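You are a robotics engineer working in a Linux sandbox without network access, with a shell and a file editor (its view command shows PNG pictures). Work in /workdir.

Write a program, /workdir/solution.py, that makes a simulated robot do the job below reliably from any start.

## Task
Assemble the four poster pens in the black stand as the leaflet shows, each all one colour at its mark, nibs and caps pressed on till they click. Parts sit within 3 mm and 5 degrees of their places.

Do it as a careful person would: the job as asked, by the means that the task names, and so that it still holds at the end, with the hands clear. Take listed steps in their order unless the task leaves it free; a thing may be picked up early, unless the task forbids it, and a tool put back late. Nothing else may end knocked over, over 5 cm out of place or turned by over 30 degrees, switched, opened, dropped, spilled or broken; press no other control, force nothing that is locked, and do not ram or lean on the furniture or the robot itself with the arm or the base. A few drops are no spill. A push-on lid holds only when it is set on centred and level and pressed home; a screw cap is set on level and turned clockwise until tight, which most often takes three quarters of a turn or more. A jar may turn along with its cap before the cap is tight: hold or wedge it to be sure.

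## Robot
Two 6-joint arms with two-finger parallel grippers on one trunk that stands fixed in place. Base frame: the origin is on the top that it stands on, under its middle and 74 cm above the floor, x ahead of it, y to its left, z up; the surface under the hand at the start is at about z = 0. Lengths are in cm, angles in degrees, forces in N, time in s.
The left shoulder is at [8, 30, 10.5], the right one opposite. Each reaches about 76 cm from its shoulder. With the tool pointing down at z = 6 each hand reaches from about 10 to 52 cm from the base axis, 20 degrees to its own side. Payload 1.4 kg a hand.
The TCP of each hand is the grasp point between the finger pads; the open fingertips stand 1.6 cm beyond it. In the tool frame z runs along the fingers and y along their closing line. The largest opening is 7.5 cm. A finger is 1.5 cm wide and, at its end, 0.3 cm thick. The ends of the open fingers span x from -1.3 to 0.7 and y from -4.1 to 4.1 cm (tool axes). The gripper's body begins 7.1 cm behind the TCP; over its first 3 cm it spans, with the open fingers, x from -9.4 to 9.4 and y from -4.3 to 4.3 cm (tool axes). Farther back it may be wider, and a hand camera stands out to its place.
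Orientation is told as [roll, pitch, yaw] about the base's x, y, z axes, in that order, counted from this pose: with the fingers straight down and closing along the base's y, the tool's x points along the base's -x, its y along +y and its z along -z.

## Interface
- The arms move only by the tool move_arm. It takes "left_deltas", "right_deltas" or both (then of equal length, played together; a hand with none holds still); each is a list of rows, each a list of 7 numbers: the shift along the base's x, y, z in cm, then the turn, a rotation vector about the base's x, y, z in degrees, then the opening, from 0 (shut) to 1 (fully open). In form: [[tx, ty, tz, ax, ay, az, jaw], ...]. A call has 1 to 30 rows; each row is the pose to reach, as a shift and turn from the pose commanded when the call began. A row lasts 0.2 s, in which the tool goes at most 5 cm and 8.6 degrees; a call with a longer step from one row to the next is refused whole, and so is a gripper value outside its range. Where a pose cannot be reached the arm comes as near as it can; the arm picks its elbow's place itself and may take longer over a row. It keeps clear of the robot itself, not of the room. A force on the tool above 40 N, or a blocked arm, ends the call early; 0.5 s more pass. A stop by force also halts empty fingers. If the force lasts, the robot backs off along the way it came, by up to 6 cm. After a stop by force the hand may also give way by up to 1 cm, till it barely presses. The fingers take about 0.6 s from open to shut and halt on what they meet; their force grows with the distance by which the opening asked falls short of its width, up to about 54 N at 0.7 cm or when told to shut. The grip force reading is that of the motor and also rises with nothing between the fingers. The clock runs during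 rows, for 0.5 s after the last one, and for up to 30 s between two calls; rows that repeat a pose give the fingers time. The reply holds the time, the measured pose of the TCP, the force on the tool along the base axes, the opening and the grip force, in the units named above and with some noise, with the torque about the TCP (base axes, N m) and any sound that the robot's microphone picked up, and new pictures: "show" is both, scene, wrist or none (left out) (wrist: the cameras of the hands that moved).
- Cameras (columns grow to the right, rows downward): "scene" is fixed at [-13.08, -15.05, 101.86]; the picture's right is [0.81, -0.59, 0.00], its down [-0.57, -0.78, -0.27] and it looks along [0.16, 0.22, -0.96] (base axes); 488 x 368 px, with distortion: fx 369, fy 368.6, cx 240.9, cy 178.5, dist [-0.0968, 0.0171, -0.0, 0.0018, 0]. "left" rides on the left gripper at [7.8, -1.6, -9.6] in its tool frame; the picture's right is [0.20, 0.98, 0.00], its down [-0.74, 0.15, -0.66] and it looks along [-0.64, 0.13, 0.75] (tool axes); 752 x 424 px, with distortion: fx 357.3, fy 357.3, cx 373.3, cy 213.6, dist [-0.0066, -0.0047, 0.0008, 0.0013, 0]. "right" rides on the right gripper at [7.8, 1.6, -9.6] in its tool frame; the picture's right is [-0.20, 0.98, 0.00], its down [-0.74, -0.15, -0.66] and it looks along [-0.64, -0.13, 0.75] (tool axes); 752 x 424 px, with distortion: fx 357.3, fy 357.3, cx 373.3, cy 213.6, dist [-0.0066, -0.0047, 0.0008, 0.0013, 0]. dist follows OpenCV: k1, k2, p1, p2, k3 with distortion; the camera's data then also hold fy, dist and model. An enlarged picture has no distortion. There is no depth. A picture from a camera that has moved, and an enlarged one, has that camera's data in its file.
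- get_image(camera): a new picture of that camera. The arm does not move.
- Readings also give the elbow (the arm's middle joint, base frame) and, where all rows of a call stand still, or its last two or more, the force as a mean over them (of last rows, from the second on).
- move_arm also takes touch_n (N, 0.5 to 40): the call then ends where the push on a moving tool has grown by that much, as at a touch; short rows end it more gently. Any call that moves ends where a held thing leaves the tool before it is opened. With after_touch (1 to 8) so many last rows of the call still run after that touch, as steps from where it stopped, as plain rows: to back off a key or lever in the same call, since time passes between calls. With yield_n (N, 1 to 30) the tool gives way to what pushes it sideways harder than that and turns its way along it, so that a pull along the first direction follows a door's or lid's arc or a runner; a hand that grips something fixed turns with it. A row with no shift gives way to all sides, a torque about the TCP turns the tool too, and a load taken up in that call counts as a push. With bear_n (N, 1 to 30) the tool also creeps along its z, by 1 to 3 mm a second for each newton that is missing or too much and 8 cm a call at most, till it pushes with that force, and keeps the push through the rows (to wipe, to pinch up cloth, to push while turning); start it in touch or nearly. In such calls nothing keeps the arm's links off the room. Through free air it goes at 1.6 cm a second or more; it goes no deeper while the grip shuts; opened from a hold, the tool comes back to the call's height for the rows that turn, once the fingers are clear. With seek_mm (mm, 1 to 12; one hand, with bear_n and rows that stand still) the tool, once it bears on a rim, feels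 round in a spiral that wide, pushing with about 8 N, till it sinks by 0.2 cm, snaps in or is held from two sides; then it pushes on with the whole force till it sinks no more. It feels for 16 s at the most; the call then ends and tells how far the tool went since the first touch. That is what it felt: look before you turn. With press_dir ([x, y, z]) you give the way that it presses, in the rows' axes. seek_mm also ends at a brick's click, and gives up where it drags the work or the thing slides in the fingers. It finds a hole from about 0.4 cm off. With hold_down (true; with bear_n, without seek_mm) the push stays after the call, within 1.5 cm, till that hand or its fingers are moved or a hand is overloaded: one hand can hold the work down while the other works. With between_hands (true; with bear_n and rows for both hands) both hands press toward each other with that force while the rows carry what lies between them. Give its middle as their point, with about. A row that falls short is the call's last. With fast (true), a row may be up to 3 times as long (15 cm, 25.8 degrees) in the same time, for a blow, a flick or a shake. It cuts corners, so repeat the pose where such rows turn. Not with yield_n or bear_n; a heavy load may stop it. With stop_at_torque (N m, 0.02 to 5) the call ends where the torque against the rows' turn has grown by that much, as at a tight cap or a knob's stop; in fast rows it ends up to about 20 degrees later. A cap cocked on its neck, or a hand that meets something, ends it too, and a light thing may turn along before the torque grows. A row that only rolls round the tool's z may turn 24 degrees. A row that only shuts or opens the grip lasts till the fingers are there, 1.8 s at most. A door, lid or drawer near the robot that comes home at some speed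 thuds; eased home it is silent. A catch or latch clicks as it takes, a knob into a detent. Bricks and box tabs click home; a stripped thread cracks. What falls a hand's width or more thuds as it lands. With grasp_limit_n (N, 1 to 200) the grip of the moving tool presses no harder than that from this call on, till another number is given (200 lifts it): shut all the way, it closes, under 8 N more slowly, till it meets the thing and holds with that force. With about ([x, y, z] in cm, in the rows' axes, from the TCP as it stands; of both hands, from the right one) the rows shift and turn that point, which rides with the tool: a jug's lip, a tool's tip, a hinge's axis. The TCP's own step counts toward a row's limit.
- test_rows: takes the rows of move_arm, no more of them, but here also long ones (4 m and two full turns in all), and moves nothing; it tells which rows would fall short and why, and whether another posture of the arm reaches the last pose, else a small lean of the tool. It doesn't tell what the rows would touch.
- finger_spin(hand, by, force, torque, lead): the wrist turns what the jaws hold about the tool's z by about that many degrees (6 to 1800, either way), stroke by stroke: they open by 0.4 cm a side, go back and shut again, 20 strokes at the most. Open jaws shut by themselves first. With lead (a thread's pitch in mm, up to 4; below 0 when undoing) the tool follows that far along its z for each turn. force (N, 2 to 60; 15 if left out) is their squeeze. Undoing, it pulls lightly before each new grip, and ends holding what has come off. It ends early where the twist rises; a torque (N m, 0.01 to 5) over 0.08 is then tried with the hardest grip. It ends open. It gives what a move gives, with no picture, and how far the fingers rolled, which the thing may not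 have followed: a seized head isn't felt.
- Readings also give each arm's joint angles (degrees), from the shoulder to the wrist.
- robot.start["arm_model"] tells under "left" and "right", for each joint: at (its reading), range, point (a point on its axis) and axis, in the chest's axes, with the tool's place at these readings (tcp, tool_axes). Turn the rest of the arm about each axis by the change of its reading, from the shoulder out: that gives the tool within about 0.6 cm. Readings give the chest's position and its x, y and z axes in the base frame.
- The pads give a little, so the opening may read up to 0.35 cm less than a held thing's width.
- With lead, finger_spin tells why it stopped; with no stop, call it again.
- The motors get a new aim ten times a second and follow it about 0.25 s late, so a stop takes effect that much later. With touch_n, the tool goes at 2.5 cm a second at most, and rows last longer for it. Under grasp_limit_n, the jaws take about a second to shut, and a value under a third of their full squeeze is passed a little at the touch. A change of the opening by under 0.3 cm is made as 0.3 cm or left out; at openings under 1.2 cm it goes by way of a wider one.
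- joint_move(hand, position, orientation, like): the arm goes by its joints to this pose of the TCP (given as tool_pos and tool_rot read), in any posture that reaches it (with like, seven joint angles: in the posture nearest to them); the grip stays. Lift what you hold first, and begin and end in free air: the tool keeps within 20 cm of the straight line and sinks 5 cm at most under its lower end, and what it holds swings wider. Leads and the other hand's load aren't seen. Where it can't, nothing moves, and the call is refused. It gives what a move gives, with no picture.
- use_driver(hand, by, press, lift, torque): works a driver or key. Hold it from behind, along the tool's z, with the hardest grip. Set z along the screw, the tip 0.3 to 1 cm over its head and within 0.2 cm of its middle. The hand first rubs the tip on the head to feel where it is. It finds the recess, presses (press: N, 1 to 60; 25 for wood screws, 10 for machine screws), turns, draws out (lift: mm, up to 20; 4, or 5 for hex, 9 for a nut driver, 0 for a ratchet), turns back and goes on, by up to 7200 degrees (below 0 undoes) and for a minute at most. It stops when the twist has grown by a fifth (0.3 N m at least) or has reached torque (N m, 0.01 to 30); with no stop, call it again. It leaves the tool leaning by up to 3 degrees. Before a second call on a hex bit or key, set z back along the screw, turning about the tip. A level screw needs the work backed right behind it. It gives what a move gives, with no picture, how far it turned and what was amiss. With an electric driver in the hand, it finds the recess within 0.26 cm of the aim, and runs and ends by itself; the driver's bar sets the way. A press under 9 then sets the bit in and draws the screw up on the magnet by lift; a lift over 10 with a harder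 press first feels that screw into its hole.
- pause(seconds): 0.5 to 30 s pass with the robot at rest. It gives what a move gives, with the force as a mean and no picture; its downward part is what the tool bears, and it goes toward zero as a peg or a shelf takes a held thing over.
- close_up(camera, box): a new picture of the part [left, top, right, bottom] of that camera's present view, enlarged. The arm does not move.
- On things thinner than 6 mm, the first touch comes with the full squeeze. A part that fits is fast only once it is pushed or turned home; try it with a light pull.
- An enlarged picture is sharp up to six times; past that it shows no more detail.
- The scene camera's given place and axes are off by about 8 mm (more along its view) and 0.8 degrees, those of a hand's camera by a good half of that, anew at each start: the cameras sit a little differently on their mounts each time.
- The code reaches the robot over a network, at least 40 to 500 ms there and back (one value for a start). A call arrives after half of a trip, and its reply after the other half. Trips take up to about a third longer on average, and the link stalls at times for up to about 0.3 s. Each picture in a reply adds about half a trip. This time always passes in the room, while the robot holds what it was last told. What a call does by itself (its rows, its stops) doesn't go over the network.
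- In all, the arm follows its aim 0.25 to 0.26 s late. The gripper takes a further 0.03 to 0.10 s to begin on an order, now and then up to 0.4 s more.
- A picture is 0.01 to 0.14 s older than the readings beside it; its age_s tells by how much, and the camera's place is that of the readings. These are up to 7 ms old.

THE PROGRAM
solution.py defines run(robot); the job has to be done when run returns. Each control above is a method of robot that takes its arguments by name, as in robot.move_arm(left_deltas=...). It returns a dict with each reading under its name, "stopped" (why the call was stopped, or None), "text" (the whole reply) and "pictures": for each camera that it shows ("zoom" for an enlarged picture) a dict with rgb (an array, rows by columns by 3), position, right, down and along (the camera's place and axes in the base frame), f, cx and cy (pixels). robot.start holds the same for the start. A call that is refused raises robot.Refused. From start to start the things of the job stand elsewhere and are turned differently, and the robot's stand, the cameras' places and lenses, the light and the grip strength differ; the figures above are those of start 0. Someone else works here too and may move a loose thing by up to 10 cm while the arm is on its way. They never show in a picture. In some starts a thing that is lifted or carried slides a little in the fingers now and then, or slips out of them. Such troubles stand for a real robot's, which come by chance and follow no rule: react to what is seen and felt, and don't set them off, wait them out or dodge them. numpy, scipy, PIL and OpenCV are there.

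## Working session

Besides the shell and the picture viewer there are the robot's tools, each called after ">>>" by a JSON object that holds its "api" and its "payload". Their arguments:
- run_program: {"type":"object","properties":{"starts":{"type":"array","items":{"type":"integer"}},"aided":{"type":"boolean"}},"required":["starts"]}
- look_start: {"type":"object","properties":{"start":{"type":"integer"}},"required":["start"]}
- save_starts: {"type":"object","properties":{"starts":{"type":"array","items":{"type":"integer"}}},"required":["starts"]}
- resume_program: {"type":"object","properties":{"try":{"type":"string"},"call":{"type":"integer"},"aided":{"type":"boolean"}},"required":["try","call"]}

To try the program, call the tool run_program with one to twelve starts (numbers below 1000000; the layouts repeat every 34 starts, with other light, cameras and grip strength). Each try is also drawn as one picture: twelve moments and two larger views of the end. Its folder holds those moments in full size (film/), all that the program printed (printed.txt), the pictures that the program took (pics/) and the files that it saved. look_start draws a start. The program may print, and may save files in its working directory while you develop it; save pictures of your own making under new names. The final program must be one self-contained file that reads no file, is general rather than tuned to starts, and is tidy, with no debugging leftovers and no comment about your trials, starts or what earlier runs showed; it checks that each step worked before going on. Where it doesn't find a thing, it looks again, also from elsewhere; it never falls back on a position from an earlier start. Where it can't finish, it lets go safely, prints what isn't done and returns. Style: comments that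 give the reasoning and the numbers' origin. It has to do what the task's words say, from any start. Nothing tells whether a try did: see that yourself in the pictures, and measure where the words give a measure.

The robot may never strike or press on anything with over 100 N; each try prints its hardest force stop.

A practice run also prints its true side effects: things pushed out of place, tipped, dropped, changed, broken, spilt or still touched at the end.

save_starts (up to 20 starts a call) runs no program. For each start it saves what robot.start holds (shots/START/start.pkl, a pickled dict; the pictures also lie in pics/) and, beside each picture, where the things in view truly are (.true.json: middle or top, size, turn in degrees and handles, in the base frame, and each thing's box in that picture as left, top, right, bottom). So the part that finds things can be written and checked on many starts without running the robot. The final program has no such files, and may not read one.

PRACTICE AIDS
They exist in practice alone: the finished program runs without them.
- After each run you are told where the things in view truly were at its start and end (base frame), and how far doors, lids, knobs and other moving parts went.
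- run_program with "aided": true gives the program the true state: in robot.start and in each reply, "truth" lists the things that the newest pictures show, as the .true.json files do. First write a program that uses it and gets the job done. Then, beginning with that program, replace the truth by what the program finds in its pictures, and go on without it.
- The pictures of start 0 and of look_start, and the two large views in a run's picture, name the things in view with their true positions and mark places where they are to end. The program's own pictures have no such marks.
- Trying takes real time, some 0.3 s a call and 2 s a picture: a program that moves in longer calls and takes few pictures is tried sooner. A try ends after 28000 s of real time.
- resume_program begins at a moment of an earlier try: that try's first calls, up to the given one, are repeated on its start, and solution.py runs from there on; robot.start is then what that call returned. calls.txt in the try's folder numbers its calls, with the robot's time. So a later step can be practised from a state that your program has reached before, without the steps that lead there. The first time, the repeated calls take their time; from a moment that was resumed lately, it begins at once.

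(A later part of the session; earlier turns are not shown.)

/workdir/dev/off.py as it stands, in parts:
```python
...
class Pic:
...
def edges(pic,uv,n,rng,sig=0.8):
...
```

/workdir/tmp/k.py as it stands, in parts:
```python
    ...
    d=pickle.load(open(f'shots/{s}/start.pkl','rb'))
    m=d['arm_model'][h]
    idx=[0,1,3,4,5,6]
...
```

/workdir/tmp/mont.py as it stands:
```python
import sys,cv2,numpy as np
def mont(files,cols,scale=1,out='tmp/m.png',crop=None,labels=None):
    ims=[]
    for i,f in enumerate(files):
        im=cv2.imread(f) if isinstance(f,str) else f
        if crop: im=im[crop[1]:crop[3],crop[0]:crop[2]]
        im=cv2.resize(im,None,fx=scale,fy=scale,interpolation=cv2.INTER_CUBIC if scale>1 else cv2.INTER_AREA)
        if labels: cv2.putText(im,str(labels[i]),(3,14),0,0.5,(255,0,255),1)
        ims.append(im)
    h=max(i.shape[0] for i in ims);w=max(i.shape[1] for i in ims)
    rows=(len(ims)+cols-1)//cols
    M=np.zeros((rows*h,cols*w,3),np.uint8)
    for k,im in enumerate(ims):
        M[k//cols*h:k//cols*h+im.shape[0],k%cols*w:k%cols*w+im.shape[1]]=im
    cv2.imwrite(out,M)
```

View /workdir/tmp/m1.png

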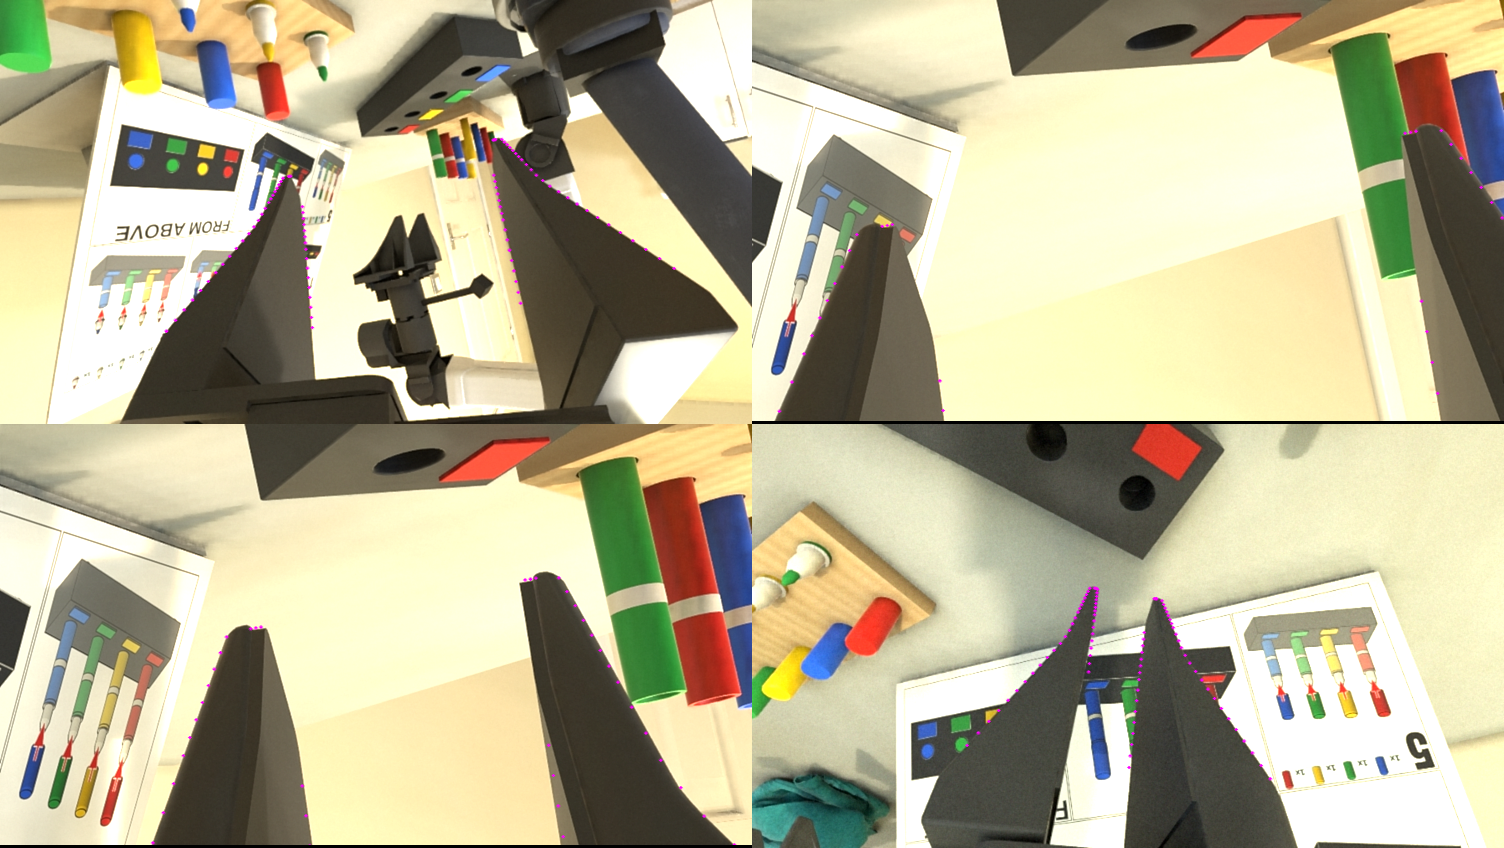

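```bash
cd /workdir; mkdir -p src; cat > src/10_geom.py <<'E'
import itertools

import cv2
import numpy as np
from scipy.optimize import least_squares
from scipy.spatial.transform import Rotation

# ------------------------------------------------------------------------------------------------
# Poses (4 x 4 matrices; cm and degrees throughout)
# ------------------------------------------------------------------------------------------------

X, Y, Z = np.eye(3)


def pose(rotation=np.eye(3), place=(0, 0, 0)):
    rotation, place = np.asarray(rotation, float), np.asarray(place, float)
    out = np.zeros(np.broadcast_shapes(rotation.shape[:-2], place.shape[:-1]) + (4, 4))
    out[..., :3, :3], out[..., :3, 3], out[..., 3, 3] = rotation, place, 1
    return out


def shift(place):
    return pose(place=place)


def turn(axis, degrees):
    """Pose(s) turned about the coordinate axis 0, 1 or 2."""
    angle = np.radians(degrees)
    out = np.zeros(np.shape(angle) + (4, 4)) + np.eye(4)
    i, j = (axis + 1) % 3, (axis + 2) % 3
    out[..., i, i] = out[..., j, j] = np.cos(angle)
    out[..., j, i], out[..., i, j] = np.sin(angle), -np.sin(angle)
    return out


def inverse(a):
    return np.linalg.inv(a)


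def carry(a, points):
    """Points (n x 3) taken through the pose(s) a."""
    return np.asarray(points, float) @ np.swapaxes(a[..., :3, :3], -1, -2) + a[..., None, :3, 3]


def twist(six):
    """The pose of a shift and a rotation vector."""
    six = np.asarray(six, float)
    return pose(Rotation.from_rotvec(six[..., 3:], degrees=True).as_matrix(), six[..., :3])


def untwist(a):
    return np.concatenate([a[..., :3, 3], Rotation.from_matrix(a[..., :3, :3]).as_rotvec(degrees=True)], -1)


def step_between(a, b):
    """Shift and turn, both in base axes, that lead from pose a to pose b."""
    return untwist(pose(b[..., :3, :3] @ np.swapaxes(a[..., :3, :3], -1, -2), b[..., :3, 3] - a[..., :3, 3]))


def stepped(a, six):
    """The pose a after such a shift and turn."""
    move = twist(six)
    return pose(move[..., :3, :3] @ a[..., :3, :3], a[..., :3, 3] + move[..., :3, 3])


def length(v):
    return np.linalg.norm(v, axis=-1)


def unit(v):
    return v / np.maximum(length(v), 1e-12)[..., None]


def angle_between(u, v):
    return np.degrees(np.arccos(np.clip((unit(u) * unit(v)).sum(-1), -1, 1)))


def along(axis, place):
    """A pose at place whose z is the given axis and whose y is level."""
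    axis = unit(np.asarray(axis, float))
    heading = np.degrees(np.arctan2(axis[..., 1], axis[..., 0]))
    return shift(place) @ turn(2, heading) @ turn(1, angle_between(axis, Z))


def grid(*axes):
    return np.stack(np.meshgrid(*axes, indexing="ij"), -1).reshape(-1, len(axes)).astype(float)


# ------------------------------------------------------------------------------------------------
# The arms' kinematics. Lengths and ranges are those of robot.start["arm_model"], with the joints
# counted alike for both arms: heading, shoulder, elbow, wrist pitch, wrist side tilt, roll.
# ------------------------------------------------------------------------------------------------

SIDES = {"left": 1, "right": -1}
FINGERS_DOWN = pose(np.diag([-1.0, 1.0, -1.0]))
UPPER_ARM, FOREARM, WRIST = 26.4, np.hypot(24.5, 6.0), 7.4
FOREARM_BEND = np.degrees(np.arctan2(6.0, 24.5))
WRIST_TO_TCP = np.array([4.4, 0, 16.63])
# The wrist's side tilt stays 10 degrees short of its range, where it is singular; the heading keeps
# the arms off what is behind the robot.
JOINT_RANGE = np.array([[-125, 125], [-60, 100], [25, 175], [-88, 88], [-78, 78], [-118, 118]], float)
# Servo stiffness in N cm per degree: 80 and 10 N m/rad, measured by pressing on the table.
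STIFFNESS = np.radians([8000, 8000, 8000, 1000, 1000, 1000])


def links(side, q):
    """The frames after each of the six joints, and the tool's frame."""
    q = np.asarray(q, float)
    heading = shift([6, 30 * SIDES[side], 10.5]) @ turn(2, q[..., 0])
    shoulder = heading @ shift([2, 0, 0]) @ turn(1, q[..., 1])
    elbow = shoulder @ shift([0, 0, UPPER_ARM]) @ turn(1, q[..., 2] - FOREARM_BEND)
    pitch = elbow @ shift([0, 0, FOREARM]) @ turn(1, q[..., 3] + FOREARM_BEND - 180)
    tilt = pitch @ shift([0, 0, -WRIST]) @ turn(0, q[..., 4])
    roll = tilt @ turn(2, q[..., 5])
    return heading, shoulder, elbow, pitch, tilt, roll, roll @ FINGERS_DOWN @ shift(WRIST_TO_TCP)


def forward(side, q):
    return links(side, q)[-1]


def backward(side, tool):
    """Joint angles for the tool pose(s); NaN where it is out of reach."""
    wrist = tool[..., :3, 3] - tool[..., :3, :3] @ WRIST_TO_TCP - [6, 30 * SIDES[side], 10.5]
    heading = np.degrees(np.arctan2(wrist[..., 1], wrist[..., 0]))
    m = turn(2, -heading) @ tool @ FINGERS_DOWN
    pitch = np.arctan2(m[..., 0, 2], m[..., 2, 2]) + np.pi
    out = np.hypot(wrist[..., 0], wrist[..., 1]) - 2 - WRIST * np.sin(pitch)
    up = wrist[..., 2] - WRIST * np.cos(pitch)
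    cosine = (out**2 + up**2 - UPPER_ARM**2 - FOREARM**2) / (2 * UPPER_ARM * FOREARM)
    bend = np.arccos(np.where(abs(cosine) < 1, cosine, np.nan))
    shoulder = np.arctan2(out, up) - np.arctan2(FOREARM * np.sin(bend), UPPER_ARM + FOREARM * np.cos(bend))
    elbow = bend + np.radians(FOREARM_BEND)
    angles = [np.radians(heading), shoulder, elbow, pitch - shoulder - elbow,
              -np.arcsin(np.clip(m[..., 1, 2], -1, 1)), np.arctan2(m[..., 1, 0], m[..., 1, 1])]
    return np.degrees(np.stack(angles, -1))


def joint_room(q):
    """Degrees left to the nearest end of a joint's range."""
    return np.nan_to_num(np.minimum(q - JOINT_RANGE[:, 0], JOINT_RANGE[:, 1] - q), nan=-99).min(-1)


def torques(side, q, point, force):
    """The joint torques (N cm) with which the arm exerts this force at this point."""
    frames = links(side, q)
    return np.stack([(f[..., :3, axis] * np.cross(point - f[..., :3, 3], force)).sum(-1)
                     for f, axis in zip(frames, (2, 1, 1, 1, 0, 2))], -1)

E
cat > src/20_space.py <<'E'

# ------------------------------------------------------------------------------------------------
# Clearance and path planning. The arm is a cloud of balls (x, y, z, radius); the room is boxes and
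# rods with a signed distance. The hand's shape was measured in pictures of it from the side.
# ------------------------------------------------------------------------------------------------

FINGER_FRONT = 0.6  # tool x of the fingers' straight edge, on the camera's side
FINGER_Z = np.array([1.6, 1.45, 1.0, 0.0, -1.0, -1.5, -2.0, -3.0, -4.0, -5.0, -5.3, -6.2])
FINGER_BACK = np.array([-0.65, -0.8, -1.2, -2.05, -3.0, -3.45, -3.9, -4.95, -6.3, -8.7, -9.5, -9.5])
FINGER_THICK = np.array([0.2, 0.29, 0.38, 0.55, 0.72, 0.88, 1.09, 1.5, 1.91, 2.32, 2.45, 2.45])
FULL_OPENING = 7.5


def finger_at(z):
    """Back edge and thickness of a finger at the tool's z."""
    return np.interp(-z, -FINGER_Z, FINGER_BACK), np.interp(-z, -FINGER_Z, FINGER_THICK)


def ball_chain(start, end, radius, count):
    return np.c_[np.linspace(start, end, count), np.full(count, radius)]


def hand_balls(side, opening):
    balls = []
    for z in (1.6, 1.0, 0.3, -0.5, -1.4, -2.3, -3.2, -4.2, -5.2, -6.2):
        back, thick = finger_at(z)
        across = np.linspace(back, FINGER_FRONT, int((FINGER_FRONT - back) / (0.9 if z > -2 else 1.6)) + 2)
        depths = (0, thick) if z > -4.5 else (thick,)
        balls += [(x, s * (opening / 2 + d), z, 0) for x in across for s in (-1, 1) for d in depths]
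    rail = np.c_[grid([-8.3, -6.3, -4.4, -2.5, -0.8], [-3.3, -1.1, 1.1, 3.3], [-7.3]), np.full(20, 1.2)]
    camera = np.array([8.7, -1.8 * SIDES[side], -10.8])
    return np.vstack([balls, rail, ball_chain([-4.4, 0, -10], [-4.4, 0, -19], 3.1, 5),
                      ball_chain([-8, 0, -9.5], [-8, 0, -10], 2.0, 1),
                      ball_chain([-1, 0, -12.4], camera, 0.9, 7), ball_chain(camera, camera, 2.0, 1)])


LINK_BALLS = {1: ball_chain([0, 0, 9], [0, 0, UPPER_ARM], 3.6, 6),
              2: np.vstack([ball_chain([-4, 0, 0], [0, 0, FOREARM], 3.6, 8), [[-1, 0, 0, 5.5]]]),
              3: np.array([[6.5, 0, -WRIST, 3.6], [3, 0, -3, 3.6]])}


def arm_balls(side, q, hand):
    """Centres and radii of all balls of an arm; those of the hand come first."""
    frames = links(side, q)
    sets = [(frames[-1], hand)] + [(frames[k], balls) for k, balls in LINK_BALLS.items()]
    return (np.concatenate([carry(frame, balls[:, :3]) for frame, balls in sets], -2),
            np.concatenate([balls[:, 3] for _, balls in sets]))


class Box:
    def __init__(self, middle, size, margin=0.0):
        self.into, self.half, self.margin = inverse(middle), np.asarray(size) / 2, margin
        self.middle, self.span = middle[:3, 3], length(self.half) + margin

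    def distance(self, points):
        out = abs(points @ self.into[:3, :3].T + self.into[:3, 3]) - self.half
        return length(np.maximum(out, 0)) + np.minimum(out.max(-1), 0) - self.margin


class Rod:
    """A cylinder with flat ends."""

    def __init__(self, start, end, radius):
        start, end = np.asarray(start, float), np.asarray(end, float)
        self.middle, self.axis, self.half = (start + end) / 2, unit(end - start), length(end - start) / 2
        self.radius, self.span = radius, np.hypot(self.half, radius)

    def distance(self, points):
        offset = points - self.middle
        lengthwise = offset @ self.axis
        across = np.sqrt(np.maximum((offset**2).sum(-1) - lengthwise**2, 0)) - self.radius
        beyond = abs(lengthwise) - self.half
        return np.hypot(np.maximum(across, 0), np.maximum(beyond, 0)) + np.minimum(np.maximum(across, beyond), 0)


def robot_body():
    """The mast, which leans back, and the arms' feet."""
    solids = [Rod([0, 0, 0], [0, 0, 9], 5.0), Rod([0, 0, 8], [-22, 0, 85], 3.2)]
    for y in (30, -30):
        solids += [Box(shift([5.6, y, 0.2]), (8, 20.5, 0.6)), Rod([6, y, 0], [6, y, 14], 4.6)]
    return solids


class Space:
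    """Clearance of one arm, with a given opening and load, among fixed solids."""

    FAR = 3.0  # more clearance than this is of no interest

    def __init__(self, side, opening, solids, load=np.zeros((0, 4))):
        self.side, self.solids = side, solids
        self.hand = np.vstack([hand_balls(side, opening), load])

    def clearance(self, q, table=True):
        q = np.atleast_2d(q)
        room = np.full(len(q), -9.0)
        valid = np.flatnonzero(joint_room(q) > 0)
        for first in range(0, len(valid), 200):
            chunk = valid[first:first + 200]
            room[chunk] = self._clearance(q[chunk], table)
        return room

    def _clearance(self, q, table):
        centres, radii = arm_balls(self.side, q, self.hand)
        centres = centres.astype(np.float32)
        gaps = centres[..., 2] - radii
        if not table:  # the fingertips may come down to the table; the rest keeps its distance
            gaps[:, :len(self.hand)][:, self.hand[:, 2] > 0] = self.FAR
        low, high = (centres - radii[:, None]).min(1), (centres + radii[:, None]).max(1)
        hand_low, hand_high = centres[:, :len(self.hand)].min(1) - 3.1, centres[:, :len(self.hand)].max(1) + 3.1
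        room = np.minimum(gaps.min(1), self.FAR)
        for solid in self.solids:
            for part, (a, b) in ((slice(len(self.hand)), (hand_low, hand_high)),
                                 (slice(len(self.hand), None), (low, high))):
                near = length(solid.middle - np.clip(solid.middle, a, b)) < solid.span + room
                if near.any():
                    gap = (solid.distance(centres[near, part]) - radii[part]).min(1)
                    room[near] = np.minimum(room[near], gap)
        # The hand against its own upper arm.
        upper = carry(inverse(links(self.side, q)[1]), centres[:, :len(self.hand)])
        own = Rod([0, 0, 0], [0, 0, UPPER_ARM], 4.2).distance(upper) - radii[:len(self.hand)]
        return np.minimum(room, own.min(1))

    def sweep(self, a, b):
        """Joint poses from a to b, about a centimetre of the hand's travel apart."""
        travel = length((b - a) * [0.7, 0.7, 0.6, 0.45, 0.35, 0.22])
        return np.linspace(a, b, int(travel) + 2)

    def path(self, start, goal, random):
        """Way points from start to goal by two random trees, or None."""
        ends = np.array([start, goal])
        end_room = self.clearance(ends)

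        def free(a, b):
            # 1.5 cm covers the arm's lag at speed; near a tight end, that end's clearance has to do.
            q = self.sweep(a, b)
            apart = abs(q[:, None] - ends).max(-1)
            need = np.minimum(1.5, (end_room - 0.1 + 0.08 * np.maximum(apart - 2, 0)).min(1))
            return all((self.clearance(q[k::4]) >= need[k::4]).all() for k in range(min(4, len(q))))

        def branch(tree, k):
            return [] if k < 0 else branch(tree, tree[k][1]) + [tree[k][0]]

        way = [start, goal] if free(start, goal) else None
        trees = [[(start, -1)], [(goal, -1)]]
        for count in range(0 if way else 500):
            mine, other = trees[count % 2], trees[1 - count % 2]
            # Most ways lead over the things, so the samples lean towards a raised, bent-back arm.
            aim = ends[count % 2] + random.uniform(0, 1) * (ends[1 - count % 2] - ends[count % 2])
            aim = aim + ([0, -6, -14, -14, 0, 0] + random.normal(size=6) * 12) * random.uniform(0.3, 1.5 + count / 100)
            aim = np.clip(aim, JOINT_RANGE[:, 0] + 2, JOINT_RANGE[:, 1] - 2)
            k = int(np.argmin([length(node - aim) for node, _ in mine]))
            aim = mine[k][0] + (aim - mine[k][0]) * min(1, random.uniform(10, 60) / length(aim - mine[k][0]))
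            if not free(mine[k][0], aim):
                continue
            mine.append((aim, k))
            j = int(np.argmin([length(node - aim) for node, _ in other]))
            if free(aim, other[j][0]):
                way = branch(mine, len(mine) - 1) + branch(other, j)[::-1]
                way = way[::-1] if count % 2 else way
                break
        k = 0
        while way and k < len(way) - 2:
            if free(way[k], way[k + 2]):
                del way[k + 1]
            else:
                k += 1
        return way

E
cat > src/30_view.py <<'E'

# ------------------------------------------------------------------------------------------------
# Pictures, and fitting a known shape to their edges
# ------------------------------------------------------------------------------------------------

COLOURS = ("red", "yellow", "green", "blue")


def nominal_mount(side):
    """The hand camera in the tool frame, as the robot's description gives it."""
    s = SIDES[side]
    axes = np.array([[0.203 * s, 0.979, 0], [-0.739, 0.153 * s, -0.657], [-0.643, 0.133 * s, 0.754]]).T
    return pose(Rotation.from_matrix(axes).as_matrix(), [7.82, -1.63 * s, -9.62])


class Lens:
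    def __init__(self, picture):
        self.f = np.array([picture["f"], picture.get("fy", picture["f"])])
        self.centre = np.array([picture["cx"], picture["cy"]])
        self.dist = np.asarray(picture.get("dist", np.zeros(5)), float)
        self.size = np.array(picture["rgb"].shape[1::-1])

    def pixels(self, points):
        """Where points of the camera's frame appear; far outside if they are behind it."""
        xy = np.clip(points[..., :2] / np.maximum(points[..., 2:], 1e-3), -1.6, 1.6)
        if self.dist.any():
            k1, k2, p1, p2, k3 = self.dist
            r2, cross = (xy**2).sum(-1, keepdims=True), 2 * xy[..., :1] * xy[..., 1:]
            xy = xy * (1 + r2 * (k1 + r2 * (k2 + r2 * k3))) + cross * [p1, p2] + (r2 + 2 * xy**2) * [p2, p1]
        return xy * self.f + self.centre

    def inside(self, px, border=2):
        return ((px >= border) & (px <= self.size - 1 - border)).all(-1)


def behind_hand(points, eye, opening, margin=0.12):
    """Which points of the tool frame the fingers or the rail hide from the camera at eye."""
    z = np.r_[np.linspace(1.6 + margin, -3, 24), -3.5, -4, -4.6, -5.3, -6.2]
    back, thick = finger_at(z)
    depth = np.maximum(points[..., 2:] - eye[2], 1e-6)
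    share = (z - eye[2]) / depth
    x = eye[0] + share * (points[..., :1] - eye[0])
    y = abs(eye[1] + share * (points[..., 1:2] - eye[1])) - opening / 2
    solid = (x < FINGER_FRONT + margin) & (x > back - margin) & (y > -margin) & (y < thick + margin)
    solid[..., -1] |= (x[..., -1] < FINGER_FRONT - 2.6) & (y[..., -1] < 2.6)
    return (solid & (share < 1)).any(-1) | (points[..., 2] < -6)


class View(Lens):
    """A hand camera's picture with the arm's readings; its pose follows the arm's calibration."""

    def __init__(self, picture, arm):
        super().__init__(picture)
        self.arm, self.q, self.opening = arm, arm.q.copy(), arm.opening
        self.rgb = picture["rgb"]
        self.zoom = self.f[0] / arm.lens.f[0]
        self._smooth = self._shares = None

    @property
    def tool(self):
        return self.arm.true_tool(self.q)

    @property
    def camera(self):
        return self.tool @ self.arm.mount

    @property
    def smooth(self):
        if self._smooth is None:
            self._smooth = cv2.GaussianBlur(self.rgb.astype(np.float32), (0, 0), 0.8)
        return self._smooth

    def project(self, points):
        into = inverse(self.camera)
        return self.pixels(points @ into[:3, :3].T + into[:3, 3])

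    def sees(self, points, solids=(), margin=0.12):
        """Which points are in the picture and hidden neither by the hand nor by these solids."""
        into = inverse(self.tool)
        seen = self.inside(self.project(points))
        seen &= ~behind_hand(points @ into[:3, :3].T + into[:3, 3], self.arm.mount[:3, 3], self.opening, margin)
        return seen & ~in_shadow(points, self.camera[:3, 3], solids, margin)


def in_shadow(points, eye, solids, margin):
    """Which points have one of the solids between them and the eye (by marching along the rays)."""
    flat = points.reshape(-1, 3)
    hidden = np.zeros(len(flat), bool)
    way, far = unit(eye - flat), length(eye - flat)
    for solid in solids:
        closest = np.clip(((solid.middle - flat) * way).sum(-1), 0, far)
        near = np.flatnonzero(~hidden & (length(flat + way * closest[:, None] - solid.middle) < solid.span + margin))
        gone = np.maximum(closest[near] - solid.span, 3 * margin + 0.1)
        for _ in range(24):
            if not len(near):
                break
            gap = solid.distance(flat[near] + way[near] * gone[:, None])
            hidden[near[gap < margin]] = True
            gone = gone + np.maximum(gap, 0.15)
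            on = (gap >= margin) & (gone < np.minimum(far[near], closest[near] + solid.span))
            near, gone = near[on], gone[on]
    return hidden.reshape(points.shape[:-1])


def sample(image, px):
    """The image at sub-pixel places (any shape of n x m x 2, or n x 2)."""
    flat = px.reshape(-1, 2).astype(np.float32)
    padded = np.resize(flat, (len(flat) // 1000 + 1, 1000, 2))
    values = cv2.remap(image, padded, None, cv2.INTER_LINEAR, borderMode=cv2.BORDER_REPLICATE)
    return values.reshape((-1,) + image.shape[2:])[:len(flat)].reshape(px.shape[:-1] + image.shape[2:])


def find_edges(view, px, normal, reach, suits=None):
    """The best edge across each outline point: its offset in pixels and its weight (0 to 1).

    suits(inner, outer) rates the colours on the two sides of a candidate."""
    half = int(np.ceil(reach)) + 4
    offsets = np.arange(-half, half + 0.1, 0.5)
    places = px[:, None] + normal[:, None] * offsets[:, None]
    lengthwise = normal[:, None, ::-1] * [1.5, -1.5]
    profile = sum(sample(view.smooth, places + k * lengthwise) for k in (-1, 0, 1)) / 3
    slope = length(profile[:, 2:] - profile[:, :-2])[:, 4:-4]
    offsets, inner, outer = offsets[5:-5], profile[:, :-10], profile[:, 10:]
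    # Contrast counts against the brightness, so that edges in the shade are found too.
    contrast = slope / (8 + 0.06 * length(profile[:, 5:-5]))
    merit = contrast / (contrast + 0.5) * (1 if suits is None else suits(inner, outer))
    peak = (slope >= np.roll(slope, 1, 1)) & (slope >= np.roll(slope, -1, 1)) & (abs(offsets) <= reach)
    best = np.argmax(merit * peak * np.exp(-0.5 * (offsets / reach) ** 2), 1)
    rows = np.arange(len(px))
    close = abs(offsets - offsets[best, None]) <= 1.5
    share = np.maximum(slope - 0.6 * slope[rows, best, None], 0) * close + 1e-9 * close
    weight = (merit * peak)[rows, best]
    return (share * offsets).sum(1) / share.sum(1), np.clip((weight - 0.12) / 0.45, 0, 1)


class Fit:
    """A fitted pose, its covariance (in its own axes) and the share of its outline that was found."""

    def __init__(self, at, covariance, found, count):
        self.pose, self.covariance, self.found, self.count = at, covariance, found, count


def fit_outline(views, outline, start, spread, reach, prior=None):
    """Moves a pose till the outline lies on the pictures' edges.

    outline(view, pose) gives the visible edge points, their tangents and outward directions (all
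    in the shape's frame), and a colour test. spread is how far (cm and degrees, own axes) the pose
    may be from prior; reach is how far the edges may be at first, in cm."""
    at, prior = start, start if prior is None else prior
    stiffness = np.diag(1 / np.asarray(spread, float) ** 2)
    information, found, count = stiffness, 0.0, 0
    for shrink in (1, 1, 0.6, 0.35, 0.2, 0.1, 0):
        rows, misses, weights, windows = [], [], [], []
        for view in views:
            points, tangents, outward, suits = outline(view, at)
            if not len(points):
                continue
            into = inverse(view.camera) @ at
            px = view.pixels(carry(into, points))
            normal = unit(view.pixels(carry(into, points + 0.01 * tangents)) - px)[:, ::-1] * [1, -1]
            normal *= np.sign(((view.pixels(carry(into, points + 0.01 * outward)) - px) * normal).sum(1))[:, None]
            window = np.clip(shrink * reach * view.f[0] / np.median(carry(into, points)[:, 2]), 2.0, 45)
            miss, weight = find_edges(view, px, normal, window, suits)
            nudged = view.pixels(carry(into @ twist(0.001 * np.eye(6)), points))
            rows.append((((nudged - px) * normal).sum(-1) / 0.001).T)
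            misses.append(miss), weights.append(weight), windows.append(np.full(len(px), window))
        if not rows:
            break
        rows, misses, weights, windows = map(np.concatenate, (rows, misses, weights, windows))
        drift, move = untwist(inverse(prior) @ at), np.zeros(6)
        for scale in (1, 0.5, 0.3, 0.25, 0.25):
            left = misses - rows @ move
            # Neighbouring edge points share their errors, so each counts as if good to 1.5 pixels.
            trust = weights / (1 + (left / (scale * windows + 0.2)) ** 2) ** 2 / 1.5**2
            information = (rows.T * trust) @ rows + stiffness
            move = np.linalg.solve(information, (rows.T * trust) @ misses - stiffness @ drift)
        at = at @ twist(move)
        found, count = np.mean((abs(misses - rows @ move) < 1.2) & (weights > 0.15)), len(misses)
    return Fit(at, np.linalg.inv(information), found, count)

E
cat > tmp/hs.py <<'E'
exec(open('dev/off.py').read())
# colour statistics of parts in the start pictures, from truth
out={c:[] for c in ('red','yellow','green','blue')}
for s in range(34):
    for cam in ('left',):
        pic=Pic(f'shots/{s}/pics/000_{cam}.png')
ims=[cv2.imread(f'shots/{s}/pics/000_{c}.png') for s in range(0,34,2) for c in ('left',)]+[cv2.imread(f'shots/{s}/pics/000_right.png') for s in (9,18,21)]
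mont(ims,5,0.5,'tmp/m1.png')
E
python3 tmp/hs.py
```

```text
(no output)
```

View /workdir/tmp/m1.png

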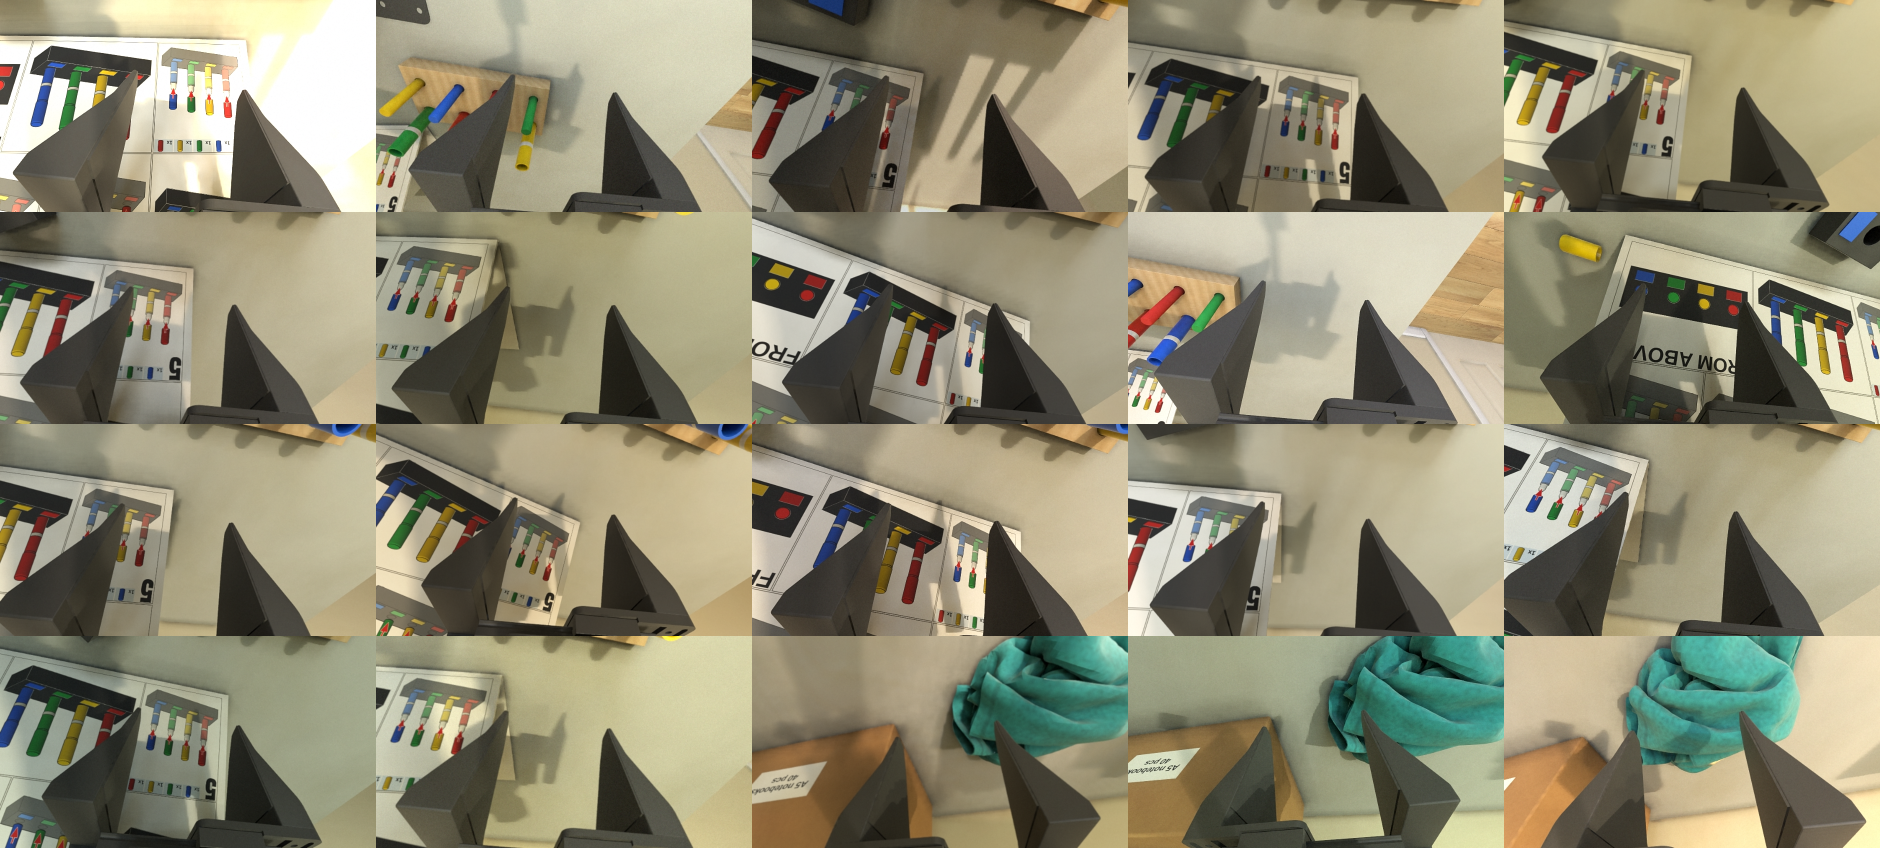

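```bash
cd /workdir; cat > src/35_colour.py <<'E'

# Hue (degrees), its tolerance and the least saturation of the four colours once the light's cast is
# taken out. Yellow needs the most saturation, to tell it from the wooden racks (hue 30, 0.2 to 0.5).
HUES = np.array([0, 50, 130, 220])
HUE_TOLERANCE = np.array([17, 14, 28, 24])
LEAST_SATURATION = np.array([0.42, 0.52, 0.33, 0.33])


def ramp(value, low, high):
    return np.clip((value - low) / (high - low), 0, 1)


def white_of(rgb):
    """The light's colour: the table and the leaflet are grey and fill most of any picture."""
    pixels = rgb[::6, ::6].reshape(-1, 3).astype(float)
    top, low = pixels.max(1), pixels.min(1)
    grey = (top > 70) & (top < 245) & (low > 0.62 * top)
    return np.median(pixels[grey] / top[grey, None], 0) if grey.sum() > 300 else None


def colour_shares(rgb, white):
    """How well each pixel matches each of the four colours (last axis, 0 to 1)."""
    balanced = np.asarray(rgb, np.float32) / np.float32(white) / 255
    hsv = cv2.cvtColor(balanced.reshape(-1, 1, 3), cv2.COLOR_RGB2HSV).reshape(balanced.shape)
    off_hue = abs((hsv[..., :1] - HUES + 180) % 360 - 180) / HUE_TOLERANCE
    return (ramp(off_hue, 1.25, 0.75) * ramp(hsv[..., 1:2] - LEAST_SATURATION, -0.08, 0.08)
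            * ramp(hsv[..., 2:] * hsv[..., 1:2], 0.035, 0.08)).astype(np.float32)


def shares_of(view):
    if view._shares is None:
        view._shares = colour_shares(view.smooth, view.white)
    return view._shares


def brighter_outside(inner, outer):
    return ramp(outer.sum(-1) / (inner.sum(-1) + 1), 1.0, 1.25)


def finger_outline(view, _at=None):
    """The fingers' outer edges and tips, in the tool frame."""
    z = np.r_[np.linspace(1.4, 0, 12), np.linspace(-0.25, -4.8, 22)]
    points, tangents, outward = [], [], []
    for s in (-1, 1):
        edge, next_edge = (np.c_[np.full(len(z), FINGER_FRONT), s * (view.opening / 2 + finger_at(at)[1]), at]
                           for at in (z, z - 0.01))
        points += [edge, [[FINGER_FRONT - 0.08, s * (view.opening / 2 + y), 1.58] for y in (0.08, 0.11, 0.14, 0.17)]]
        tangents += [unit(next_edge - edge), [Y] * 4]
        outward += [[s * Y] * len(z), [Z] * 4]
    return np.vstack(points), np.vstack(tangents), np.vstack(outward), brighter_outside


def find_mount(views):
    """Where the camera sits on the hand (it is up to 1.3 cm off), from the fingers in its pictures."""
    shifts = grid(*[np.arange(-1.56, 1.6, 0.12)] * 3)
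    score = np.zeros(len(shifts))
    for view in views:
        points, tangents, outward, _ = finger_outline(view)
        into = inverse(view.arm.mount)
        px = view.pixels(carry(into, points))
        normal = unit(view.pixels(carry(into, points + 0.01 * tangents)) - px)[:, ::-1] * [1, -1]
        normal *= np.sign(((view.pixels(carry(into, points + 0.01 * outward)) - px) * normal).sum(1))[:, None]
        light = cv2.GaussianBlur(np.log(view.smooth.max(-1) + 20), (0, 0), 1.8 * view.zoom)
        slopes = np.dstack(np.gradient(light)[::-1]) * view.zoom
        moved = view.pixels(carry(into, points + shifts[:, None]))
        score += (np.clip((sample(slopes, moved) * normal).sum(-1), -0.04, 0.06) * view.inside(moved)).mean(1)
    tool = views[0].tool
    fit = fit_outline(views, finger_outline, tool @ shift(shifts[score.argmax()]), [0.5] * 3 + [0.3] * 3, 0.15, tool)
    return inverse(fit.pose) @ views[0].camera, fit.found


# ------------------------------------------------------------------------------------------------
# The stand. Its frame lies on the table under its middle, x along the row, the marks towards -y.
# The measures come from enlarged pictures of it.
# ------------------------------------------------------------------------------------------------

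STAND_SIZE = np.array([20.0, 7.2, 3.7])
SLOT_X = np.array([-7.5, -2.5, 2.5, 7.5])
HOLE_Y, HOLE_RADIUS = 0.4, 0.94
MARK_Y, MARK_SIZE, MARK_TOP, MARK_UNDER = -2.2, np.array([2.8, 1.8]), 3.85, 3.75


def rectangle(middle, size, count):
    """Points along a level rectangle's sides, with tangents and outward directions."""
    outward = np.repeat([X, Y, -X, -Y], count, 0)
    tangents = np.cross(Z, outward)
    lengthwise = np.tile(np.linspace(-0.88, 0.88, count), 4)[:, None]
    return middle + (outward + lengthwise * tangents) * np.r_[np.asarray(size) / 2, 0], tangents, outward


def circle(middle, radius, count):
    angles = 2 * np.pi * np.arange(count) / count
    outward = np.c_[np.cos(angles), np.sin(angles), np.zeros(count)]
    return middle + radius * outward, np.cross(Z, outward), outward


def stand_outline(order, solids=()):
    """order: the colour at each place; solids: what may hide parts of it, in the stand's frame."""

    def outline(view, at):
        eye = carry(inverse(at), view.camera[None, :3, 3])[0]
        pieces, kinds = [], []
        for x, colour in zip(SLOT_X, order):
            # The marks are thin plates: a side that faces the camera ends the patch at its foot.
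            points, tangents, outward = rectangle([x, MARK_Y, MARK_TOP], MARK_SIZE, 9)
            points[((eye - points) * outward).sum(1) > 0, 2] = MARK_UNDER
            pieces += [(points, tangents, outward), circle([x, HOLE_Y, STAND_SIZE[2]], HOLE_RADIUS, 24)]
            kinds += [colour] * 36 + [-1] * 24
        points, tangents, outward = rectangle([0, 0, STAND_SIZE[2]], STAND_SIZE[:2], 24)
        points[((eye - points) * outward).sum(1) > 0, 2] = 0
        pieces.append((points, tangents, outward))
        points, tangents, outward = (np.vstack(part) for part in zip(*pieces))
        seen = view.sees(carry(at, points)) & ~in_shadow(points, eye, solids, 0.25)
        kinds = np.array(kinds + [-1] * 96)[seen]

        def suits(inner, outer):
            rows = np.arange(len(kinds))
            own = colour_shares(inner, view.white)[rows, :, kinds] * ramp(inner.max(-1) / (outer.max(-1) + 1), 1, 1.3)
            return np.where(kinds[:, None] >= 0, own, brighter_outside(inner, outer))

        return points[seen], tangents[seen], outward[seen], suits

    return outline

E
sed -i 's/        self.rgb = picture\["rgb"\]/        self.rgb, self.white = picture["rgb"], arm.white/' src/30_view.py
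cat > src/40_arm.py <<'E'

# ------------------------------------------------------------------------------------------------
# One arm: its readings, its calibration and its moves
# ------------------------------------------------------------------------------------------------

class Arm:
    def __init__(self, robot, side):
        self.robot, self.side = robot, side
        self.lens = Lens(robot.start["pictures"][side])
        self.white = np.ones(3)
        self.mount, self.errors = nominal_mount(side), np.zeros(6)
        self.read(robot.start)
        self.command, self.jaw = self.q.copy(), self.opening

    def read(self, reply):
        turned = Rotation.from_euler("xyz", reply[self.side + "_tool_rot"], degrees=True).as_matrix()
        self.q = backward(self.side, pose(turned, reply[self.side + "_tool_pos"]) @ FINGERS_DOWN)
        self.opening = reply[self.side + "_gripper_width"]
        self.reply = reply

    def true_tool(self, q):
        return forward(self.side, q + self.errors)

    def joints_for(self, tool):
        return backward(self.side, tool) - self.errors

    @property
    def tool(self):
        return self.true_tool(self.q)

    def play(self, rows, jaw=None, **options):
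        """Commands these joint poses, one every 0.2 s."""
        self.jaw = self.jaw if jaw is None else jaw
        for first in range(0, len(rows), 30):
            chunk = np.array(rows[first:first + 30])
            steps = step_between(forward(self.side, self.command), forward(self.side, chunk))
            deltas = np.c_[steps, np.full(len(chunk), np.clip(self.jaw / FULL_OPENING, 0, 1))].tolist()
            reply = self.robot.move_arm(**{self.side + "_deltas": deltas}, **options)
            self.read(reply)
            self.command = chunk[-1]
            if reply["stopped"] or "out of reach" in reply["text"]:
                print([l for l in reply["text"].split("\n") if "reach" in l], reply["stopped"], chunk[-1])
                self.command = self.q.copy()
                return False
        return True

    def follow(self, way, speed=2.5):
        rows = []
        for a, b in zip(way, way[1:]):
            q = np.linspace(a, b, 20)
            steps = step_between(forward(self.side, q[:-1]), forward(self.side, q[1:]))
            count = int(19 * max(length(steps[:, :3]).max() / speed, length(steps[:, 3:]).max() / (2.8 * speed))) + 1
            rows += list(np.linspace(a, b, count + 1)[1:])
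        return self.play(rows + rows[-1:])

    def look(self):
        picture = self.robot.get_image(camera=self.side)["pictures"][self.side]
        white = white_of(picture["rgb"])
        self.white = self.white if white is None else white
        return View(picture, self)

    def zoom(self, px, times):
        half = self.lens.size / 2 / times
        middle = np.clip(px, half, self.lens.size - half)
        box = [int(v) for v in np.r_[middle - half, middle + half]]
        return View(self.robot.close_up(camera=self.side, box=box)["pictures"]["zoom"], self)

E
cat > dev/common.py <<'E'

import pickle
np.set_printoptions(precision=2, suppress=True, linewidth=170)
def pack(v): return dict(rgb=cv2.imencode('.png',v.rgb)[1],f=v.f,centre=v.centre,dist=v.dist,q=v.q,opening=v.opening,side=v.arm.side,white=v.white)
def truth_solids(T):
    S=robot_body()
    for t in T:
        n=t['name']
        if 'size' not in t: continue
        c=np.array(t['centre']);P=shift(c)@turn(2,t['yaw'])
        if 'stand' in n: S.append(Box(P,t['size']));sy=c[1]
    s=0 if sy<19 and min(t['centre'][1] for t in T if 'barrel' in t['name'] and 'rack' not in t['name'])<36 else None
    ys=[t['centre'][1]-{'g':28,'r':33,'b':38,'y':43}[t['name'][0]] for t in T if t['name'].endswith('barrel')]
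    s=round(np.median(ys)/10)*10
    S+=[Box(shift([19.2,35.7+s,5]),(9.5,19.5,10)),Box(shift([19,-11.5+s,2.7]),(9.5,19.5,5.4)),Box(shift([22,-10+s,1]),(26,36,2))]
    S+=[Box(shift([32.5,15+s,0])@turn(1,22)@shift([5,0,15]),(10,62,30)),Box(shift([44,-48+s,4]),(22,24,9)),Box(shift([62,-60+s,15]),(20,44,34))]
    return S,s
E
cat > dev/e3.py <<'E'
def run(robot):
    rnd=np.random.default_rng(1);T=robot.start['truth'];solids,s=truth_solids(T)
    st=[t for t in T if 'stand' in t['name']][0];C=np.array(st['centre'])+[0,0,1.9]
    arms={h:Arm(robot,h) for h in SIDES};out=dict(truth=T,fingers=[],views=[])
    for h,a in arms.items():
        V=[a.look()]
        for j in (4.5,1.5):
            a.play([a.command]*4,jaw=j);V.append(a.look())
        V.append(a.zoom([376,160],2.5))
        out['fingers'].append([pack(v) for v in V])
        a.mount,found=find_mount(V);print(h,untwist(inverse(nominal_mount(h))@a.mount),found)
    for h,a in arms.items():
        o=arms['left' if h=='right' else 'right'];c,r=arm_balls(o.side,o.q,hand_balls(o.side,2)[-16:])
        sp=Space(h,1.5,solids+[Box(shift(x),(0,0,0),y+2) for x,y in zip(c,r)])
        n=20000;az=rnd.uniform(-180,180,n);el=rnd.uniform(25,90,n);dist=rnd.uniform(18,42 if s<20 or h=='left' else 60,n)
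        cam=shift(C)@turn(2,az)@turn(1,90+el)@turn(2,90+rnd.uniform(-50,50,n))@shift(np.c_[0*dist,0*dist,-dist])@turn(0,-rnd.uniform(10,18,n))
        q=a.joints_for(cam@inverse(a.mount));q=q[joint_room(q)>4][:1200];q=q[sp.clearance(q)>=2.9]
        print(h,len(q),q.min(0),q.max(0))
        pick=[0];d=length(q-q[0])
        for k in range(19): pick.append(d.argmax());d=np.minimum(d,length(q-q[pick[-1]]))
        todo=list(q[pick]);home=a.command.copy()
        while todo:
            g=todo.pop(int(np.argmin([length(x-a.command) for x in todo])))
            way=sp.path(a.command,g,rnd)
            if way is None: print('no way');continue
            a.follow(way);v=a.look();V=[v];dd=length(v.camera[:3,3]-C)
            if dd>28: V.append(a.zoom(v.project(C),dd/20))
            out['views'].append(([pack(v) for v in V],a.command.copy(),way[-1]-way[-2]))
        way=sp.path(a.command,home,rnd)
        if way: a.follow(way)
    pickle.dump(out,open('cal.pkl','wb'))
E
cat > dev/mk.sh <<'E'
#!/bin/bash
cd /workdir; cat src/*.py dev/common.py "$@" > solution.py; python3 -m py_compile solution.py
E
dev/mk.sh dev/e3.py
```

```text
(no output)
```

>>> {"api": "run_program", "payload": {"starts": [17], "aided": true}}

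```text
start 17: the program crashed; ended at 9 s after 12 calls; force stops 0; side effects: none; picture: runs/008_start17/film.png
truly, at the start (base frame, cm): iron pen stand middle [15.5, 12.7, 1.9], turned -150.0 degrees; red pen barrel middle [21.6, 33.0, 5.2], turned -90.0 degrees; red ink core middle [16.4, 38.0, 4.6], turned -90.0 degrees; yellow pen barrel middle [21.6, 43.0, 5.2], turned -90.0 degrees; yellow ink core middle [16.4, 28.0, 4.6], turned -90.0 degrees; green pen barrel middle [21.6, 28.0, 5.2], turned -90.0 degrees; blue pen barrel middle [21.6, 38.0, 5.2], turned -90.0 degrees; blue ink core middle [16.4, 33.0, 4.6], turned -90.0 degrees; red pen nib middle [12.3, -19.6, 0.7], turned -138.0 degrees; red pen cap middle [21.6, -4.0, 3.4], turned -90.0 degrees; yellow pen nib middle [16.4, -9.0, 2.7], turned -90.0 degrees; yellow pen cap middle [21.6, -14.0, 3.4], turned -90.0 degrees; green pen nib middle [16.4, -4.0, 2.7], turned -90.0 degrees; green pen cap middle [21.6, -19.0, 3.4], turned -90.0 degrees; blue pen nib middle [16.4, -14.0, 2.7], turned -90.0 degrees; blue pen cap middle [21.6, -9.0, 3.4], turned -90.0 degrees
truly, at the end (base frame, cm): iron pen stand middle [15.5, 12.7, 1.9], turned -150.0 degrees; red pen barrel middle [21.6, 33.0, 5.2], turned -90.0 degrees; red ink core middle [16.4, 38.0, 4.6], turned -90.0 degrees; yellow pen barrel middle [21.6, 43.0, 5.2], turned -90.0 degrees; yellow ink core middle [16.4, 28.0, 4.6], turned -90.0 degrees; green pen barrel middle [21.6, 28.0, 5.2], turned -90.0 degrees; blue pen barrel middle [21.6, 38.0, 5.2], turned -90.0 degrees; blue ink core middle [16.4, 33.0, 4.6], turned -90.0 degrees; red pen nib middle [12.3, -19.6, 0.7], turned -138.0 degrees; red pen cap middle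 [21.6, -4.0, 3.4], turned -90.0 degrees; yellow pen nib middle [16.4, -9.0, 2.7], turned -90.0 degrees; yellow pen cap middle [21.6, -14.0, 3.4], turned -90.0 degrees; green pen nib middle [16.4, -4.0, 2.7], turned -90.0 degrees; green pen cap middle [21.6, -19.0, 3.4], turned -90.0 degrees; blue pen nib middle [16.4, -14.0, 2.7], turned -90.0 degrees; blue pen cap middle [21.6, -9.0, 3.4], turned -90.0 degrees
left [ 0.13 -0.11  1.1   0.29 -0.02  0.06] 0.8717105263157895
right [-0.71  0.34  0.17  0.09  0.18 -0.21] 0.8848684210526315
Traceback (most recent call last):
  File "solution.py", line 723, in run
    print(h,len(q),q.min(0),q.max(0))
                   ~~~~~^^^
ValueError: zero-size array to reduction operation minimum which has no identity
```

```bash
cd /workdir; sed -i 's/ball_chain(\[0, 0, 9\], \[0, 0, UPPER_ARM\], 3.6, 6)/ball_chain([0, 0, 13], [0, 0, UPPER_ARM], 3.6, 5)/' src/20_space.py; dev/mk.sh dev/e3.py
cat > dev/fake.py <<'E'
import pickle,json
class Fake:
    """kinematic stand-in for the robot (no pictures of its own)"""
    Refused=RuntimeError
    def __init__(s,n):
        s.start=pickle.load(open(f'/workdir/shots/{n}/start.pkl','rb'));T={}
        for c in ('scene','left','right'):
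            for t in json.load(open(f'/workdir/shots/{n}/pics/000_{c}.true.json'))['things']: T[t['name']]=t
        s.start['truth']=list(T.values());s.calls=0
    def move_arm(s,**k): s.calls+=1;return s.start
    def get_image(s,camera): return s.start
    def close_up(s,camera,box): return dict(pictures=dict(zoom=s.start['pictures'][camera]))
E
cd tmp; time python3 -c "
import sys;sys.path[:0]=['..','../dev']
import solution,fake
solution.run(fake.Fake(17))
"
```

```text
left [ 0.09 -0.11  1.12  0.36  0.14 -0.01] 1.0
right [-0.64  0.36  0.13  0.06  0.02  0.12] 0.9605263157894737
left 843 [-114.49  -41.99  101.61   63.54  -38.31 -113.91] [-16.76   9.83 139.01  84.    40.48 113.79]
right 851 [  33.56  -41.65   53.27   12.5   -37.51 -113.89] [111.64  41.31 140.44  83.9   43.35 113.91]
real	0m7.290s
user	0m6.888s
sys	0m0.557s
```

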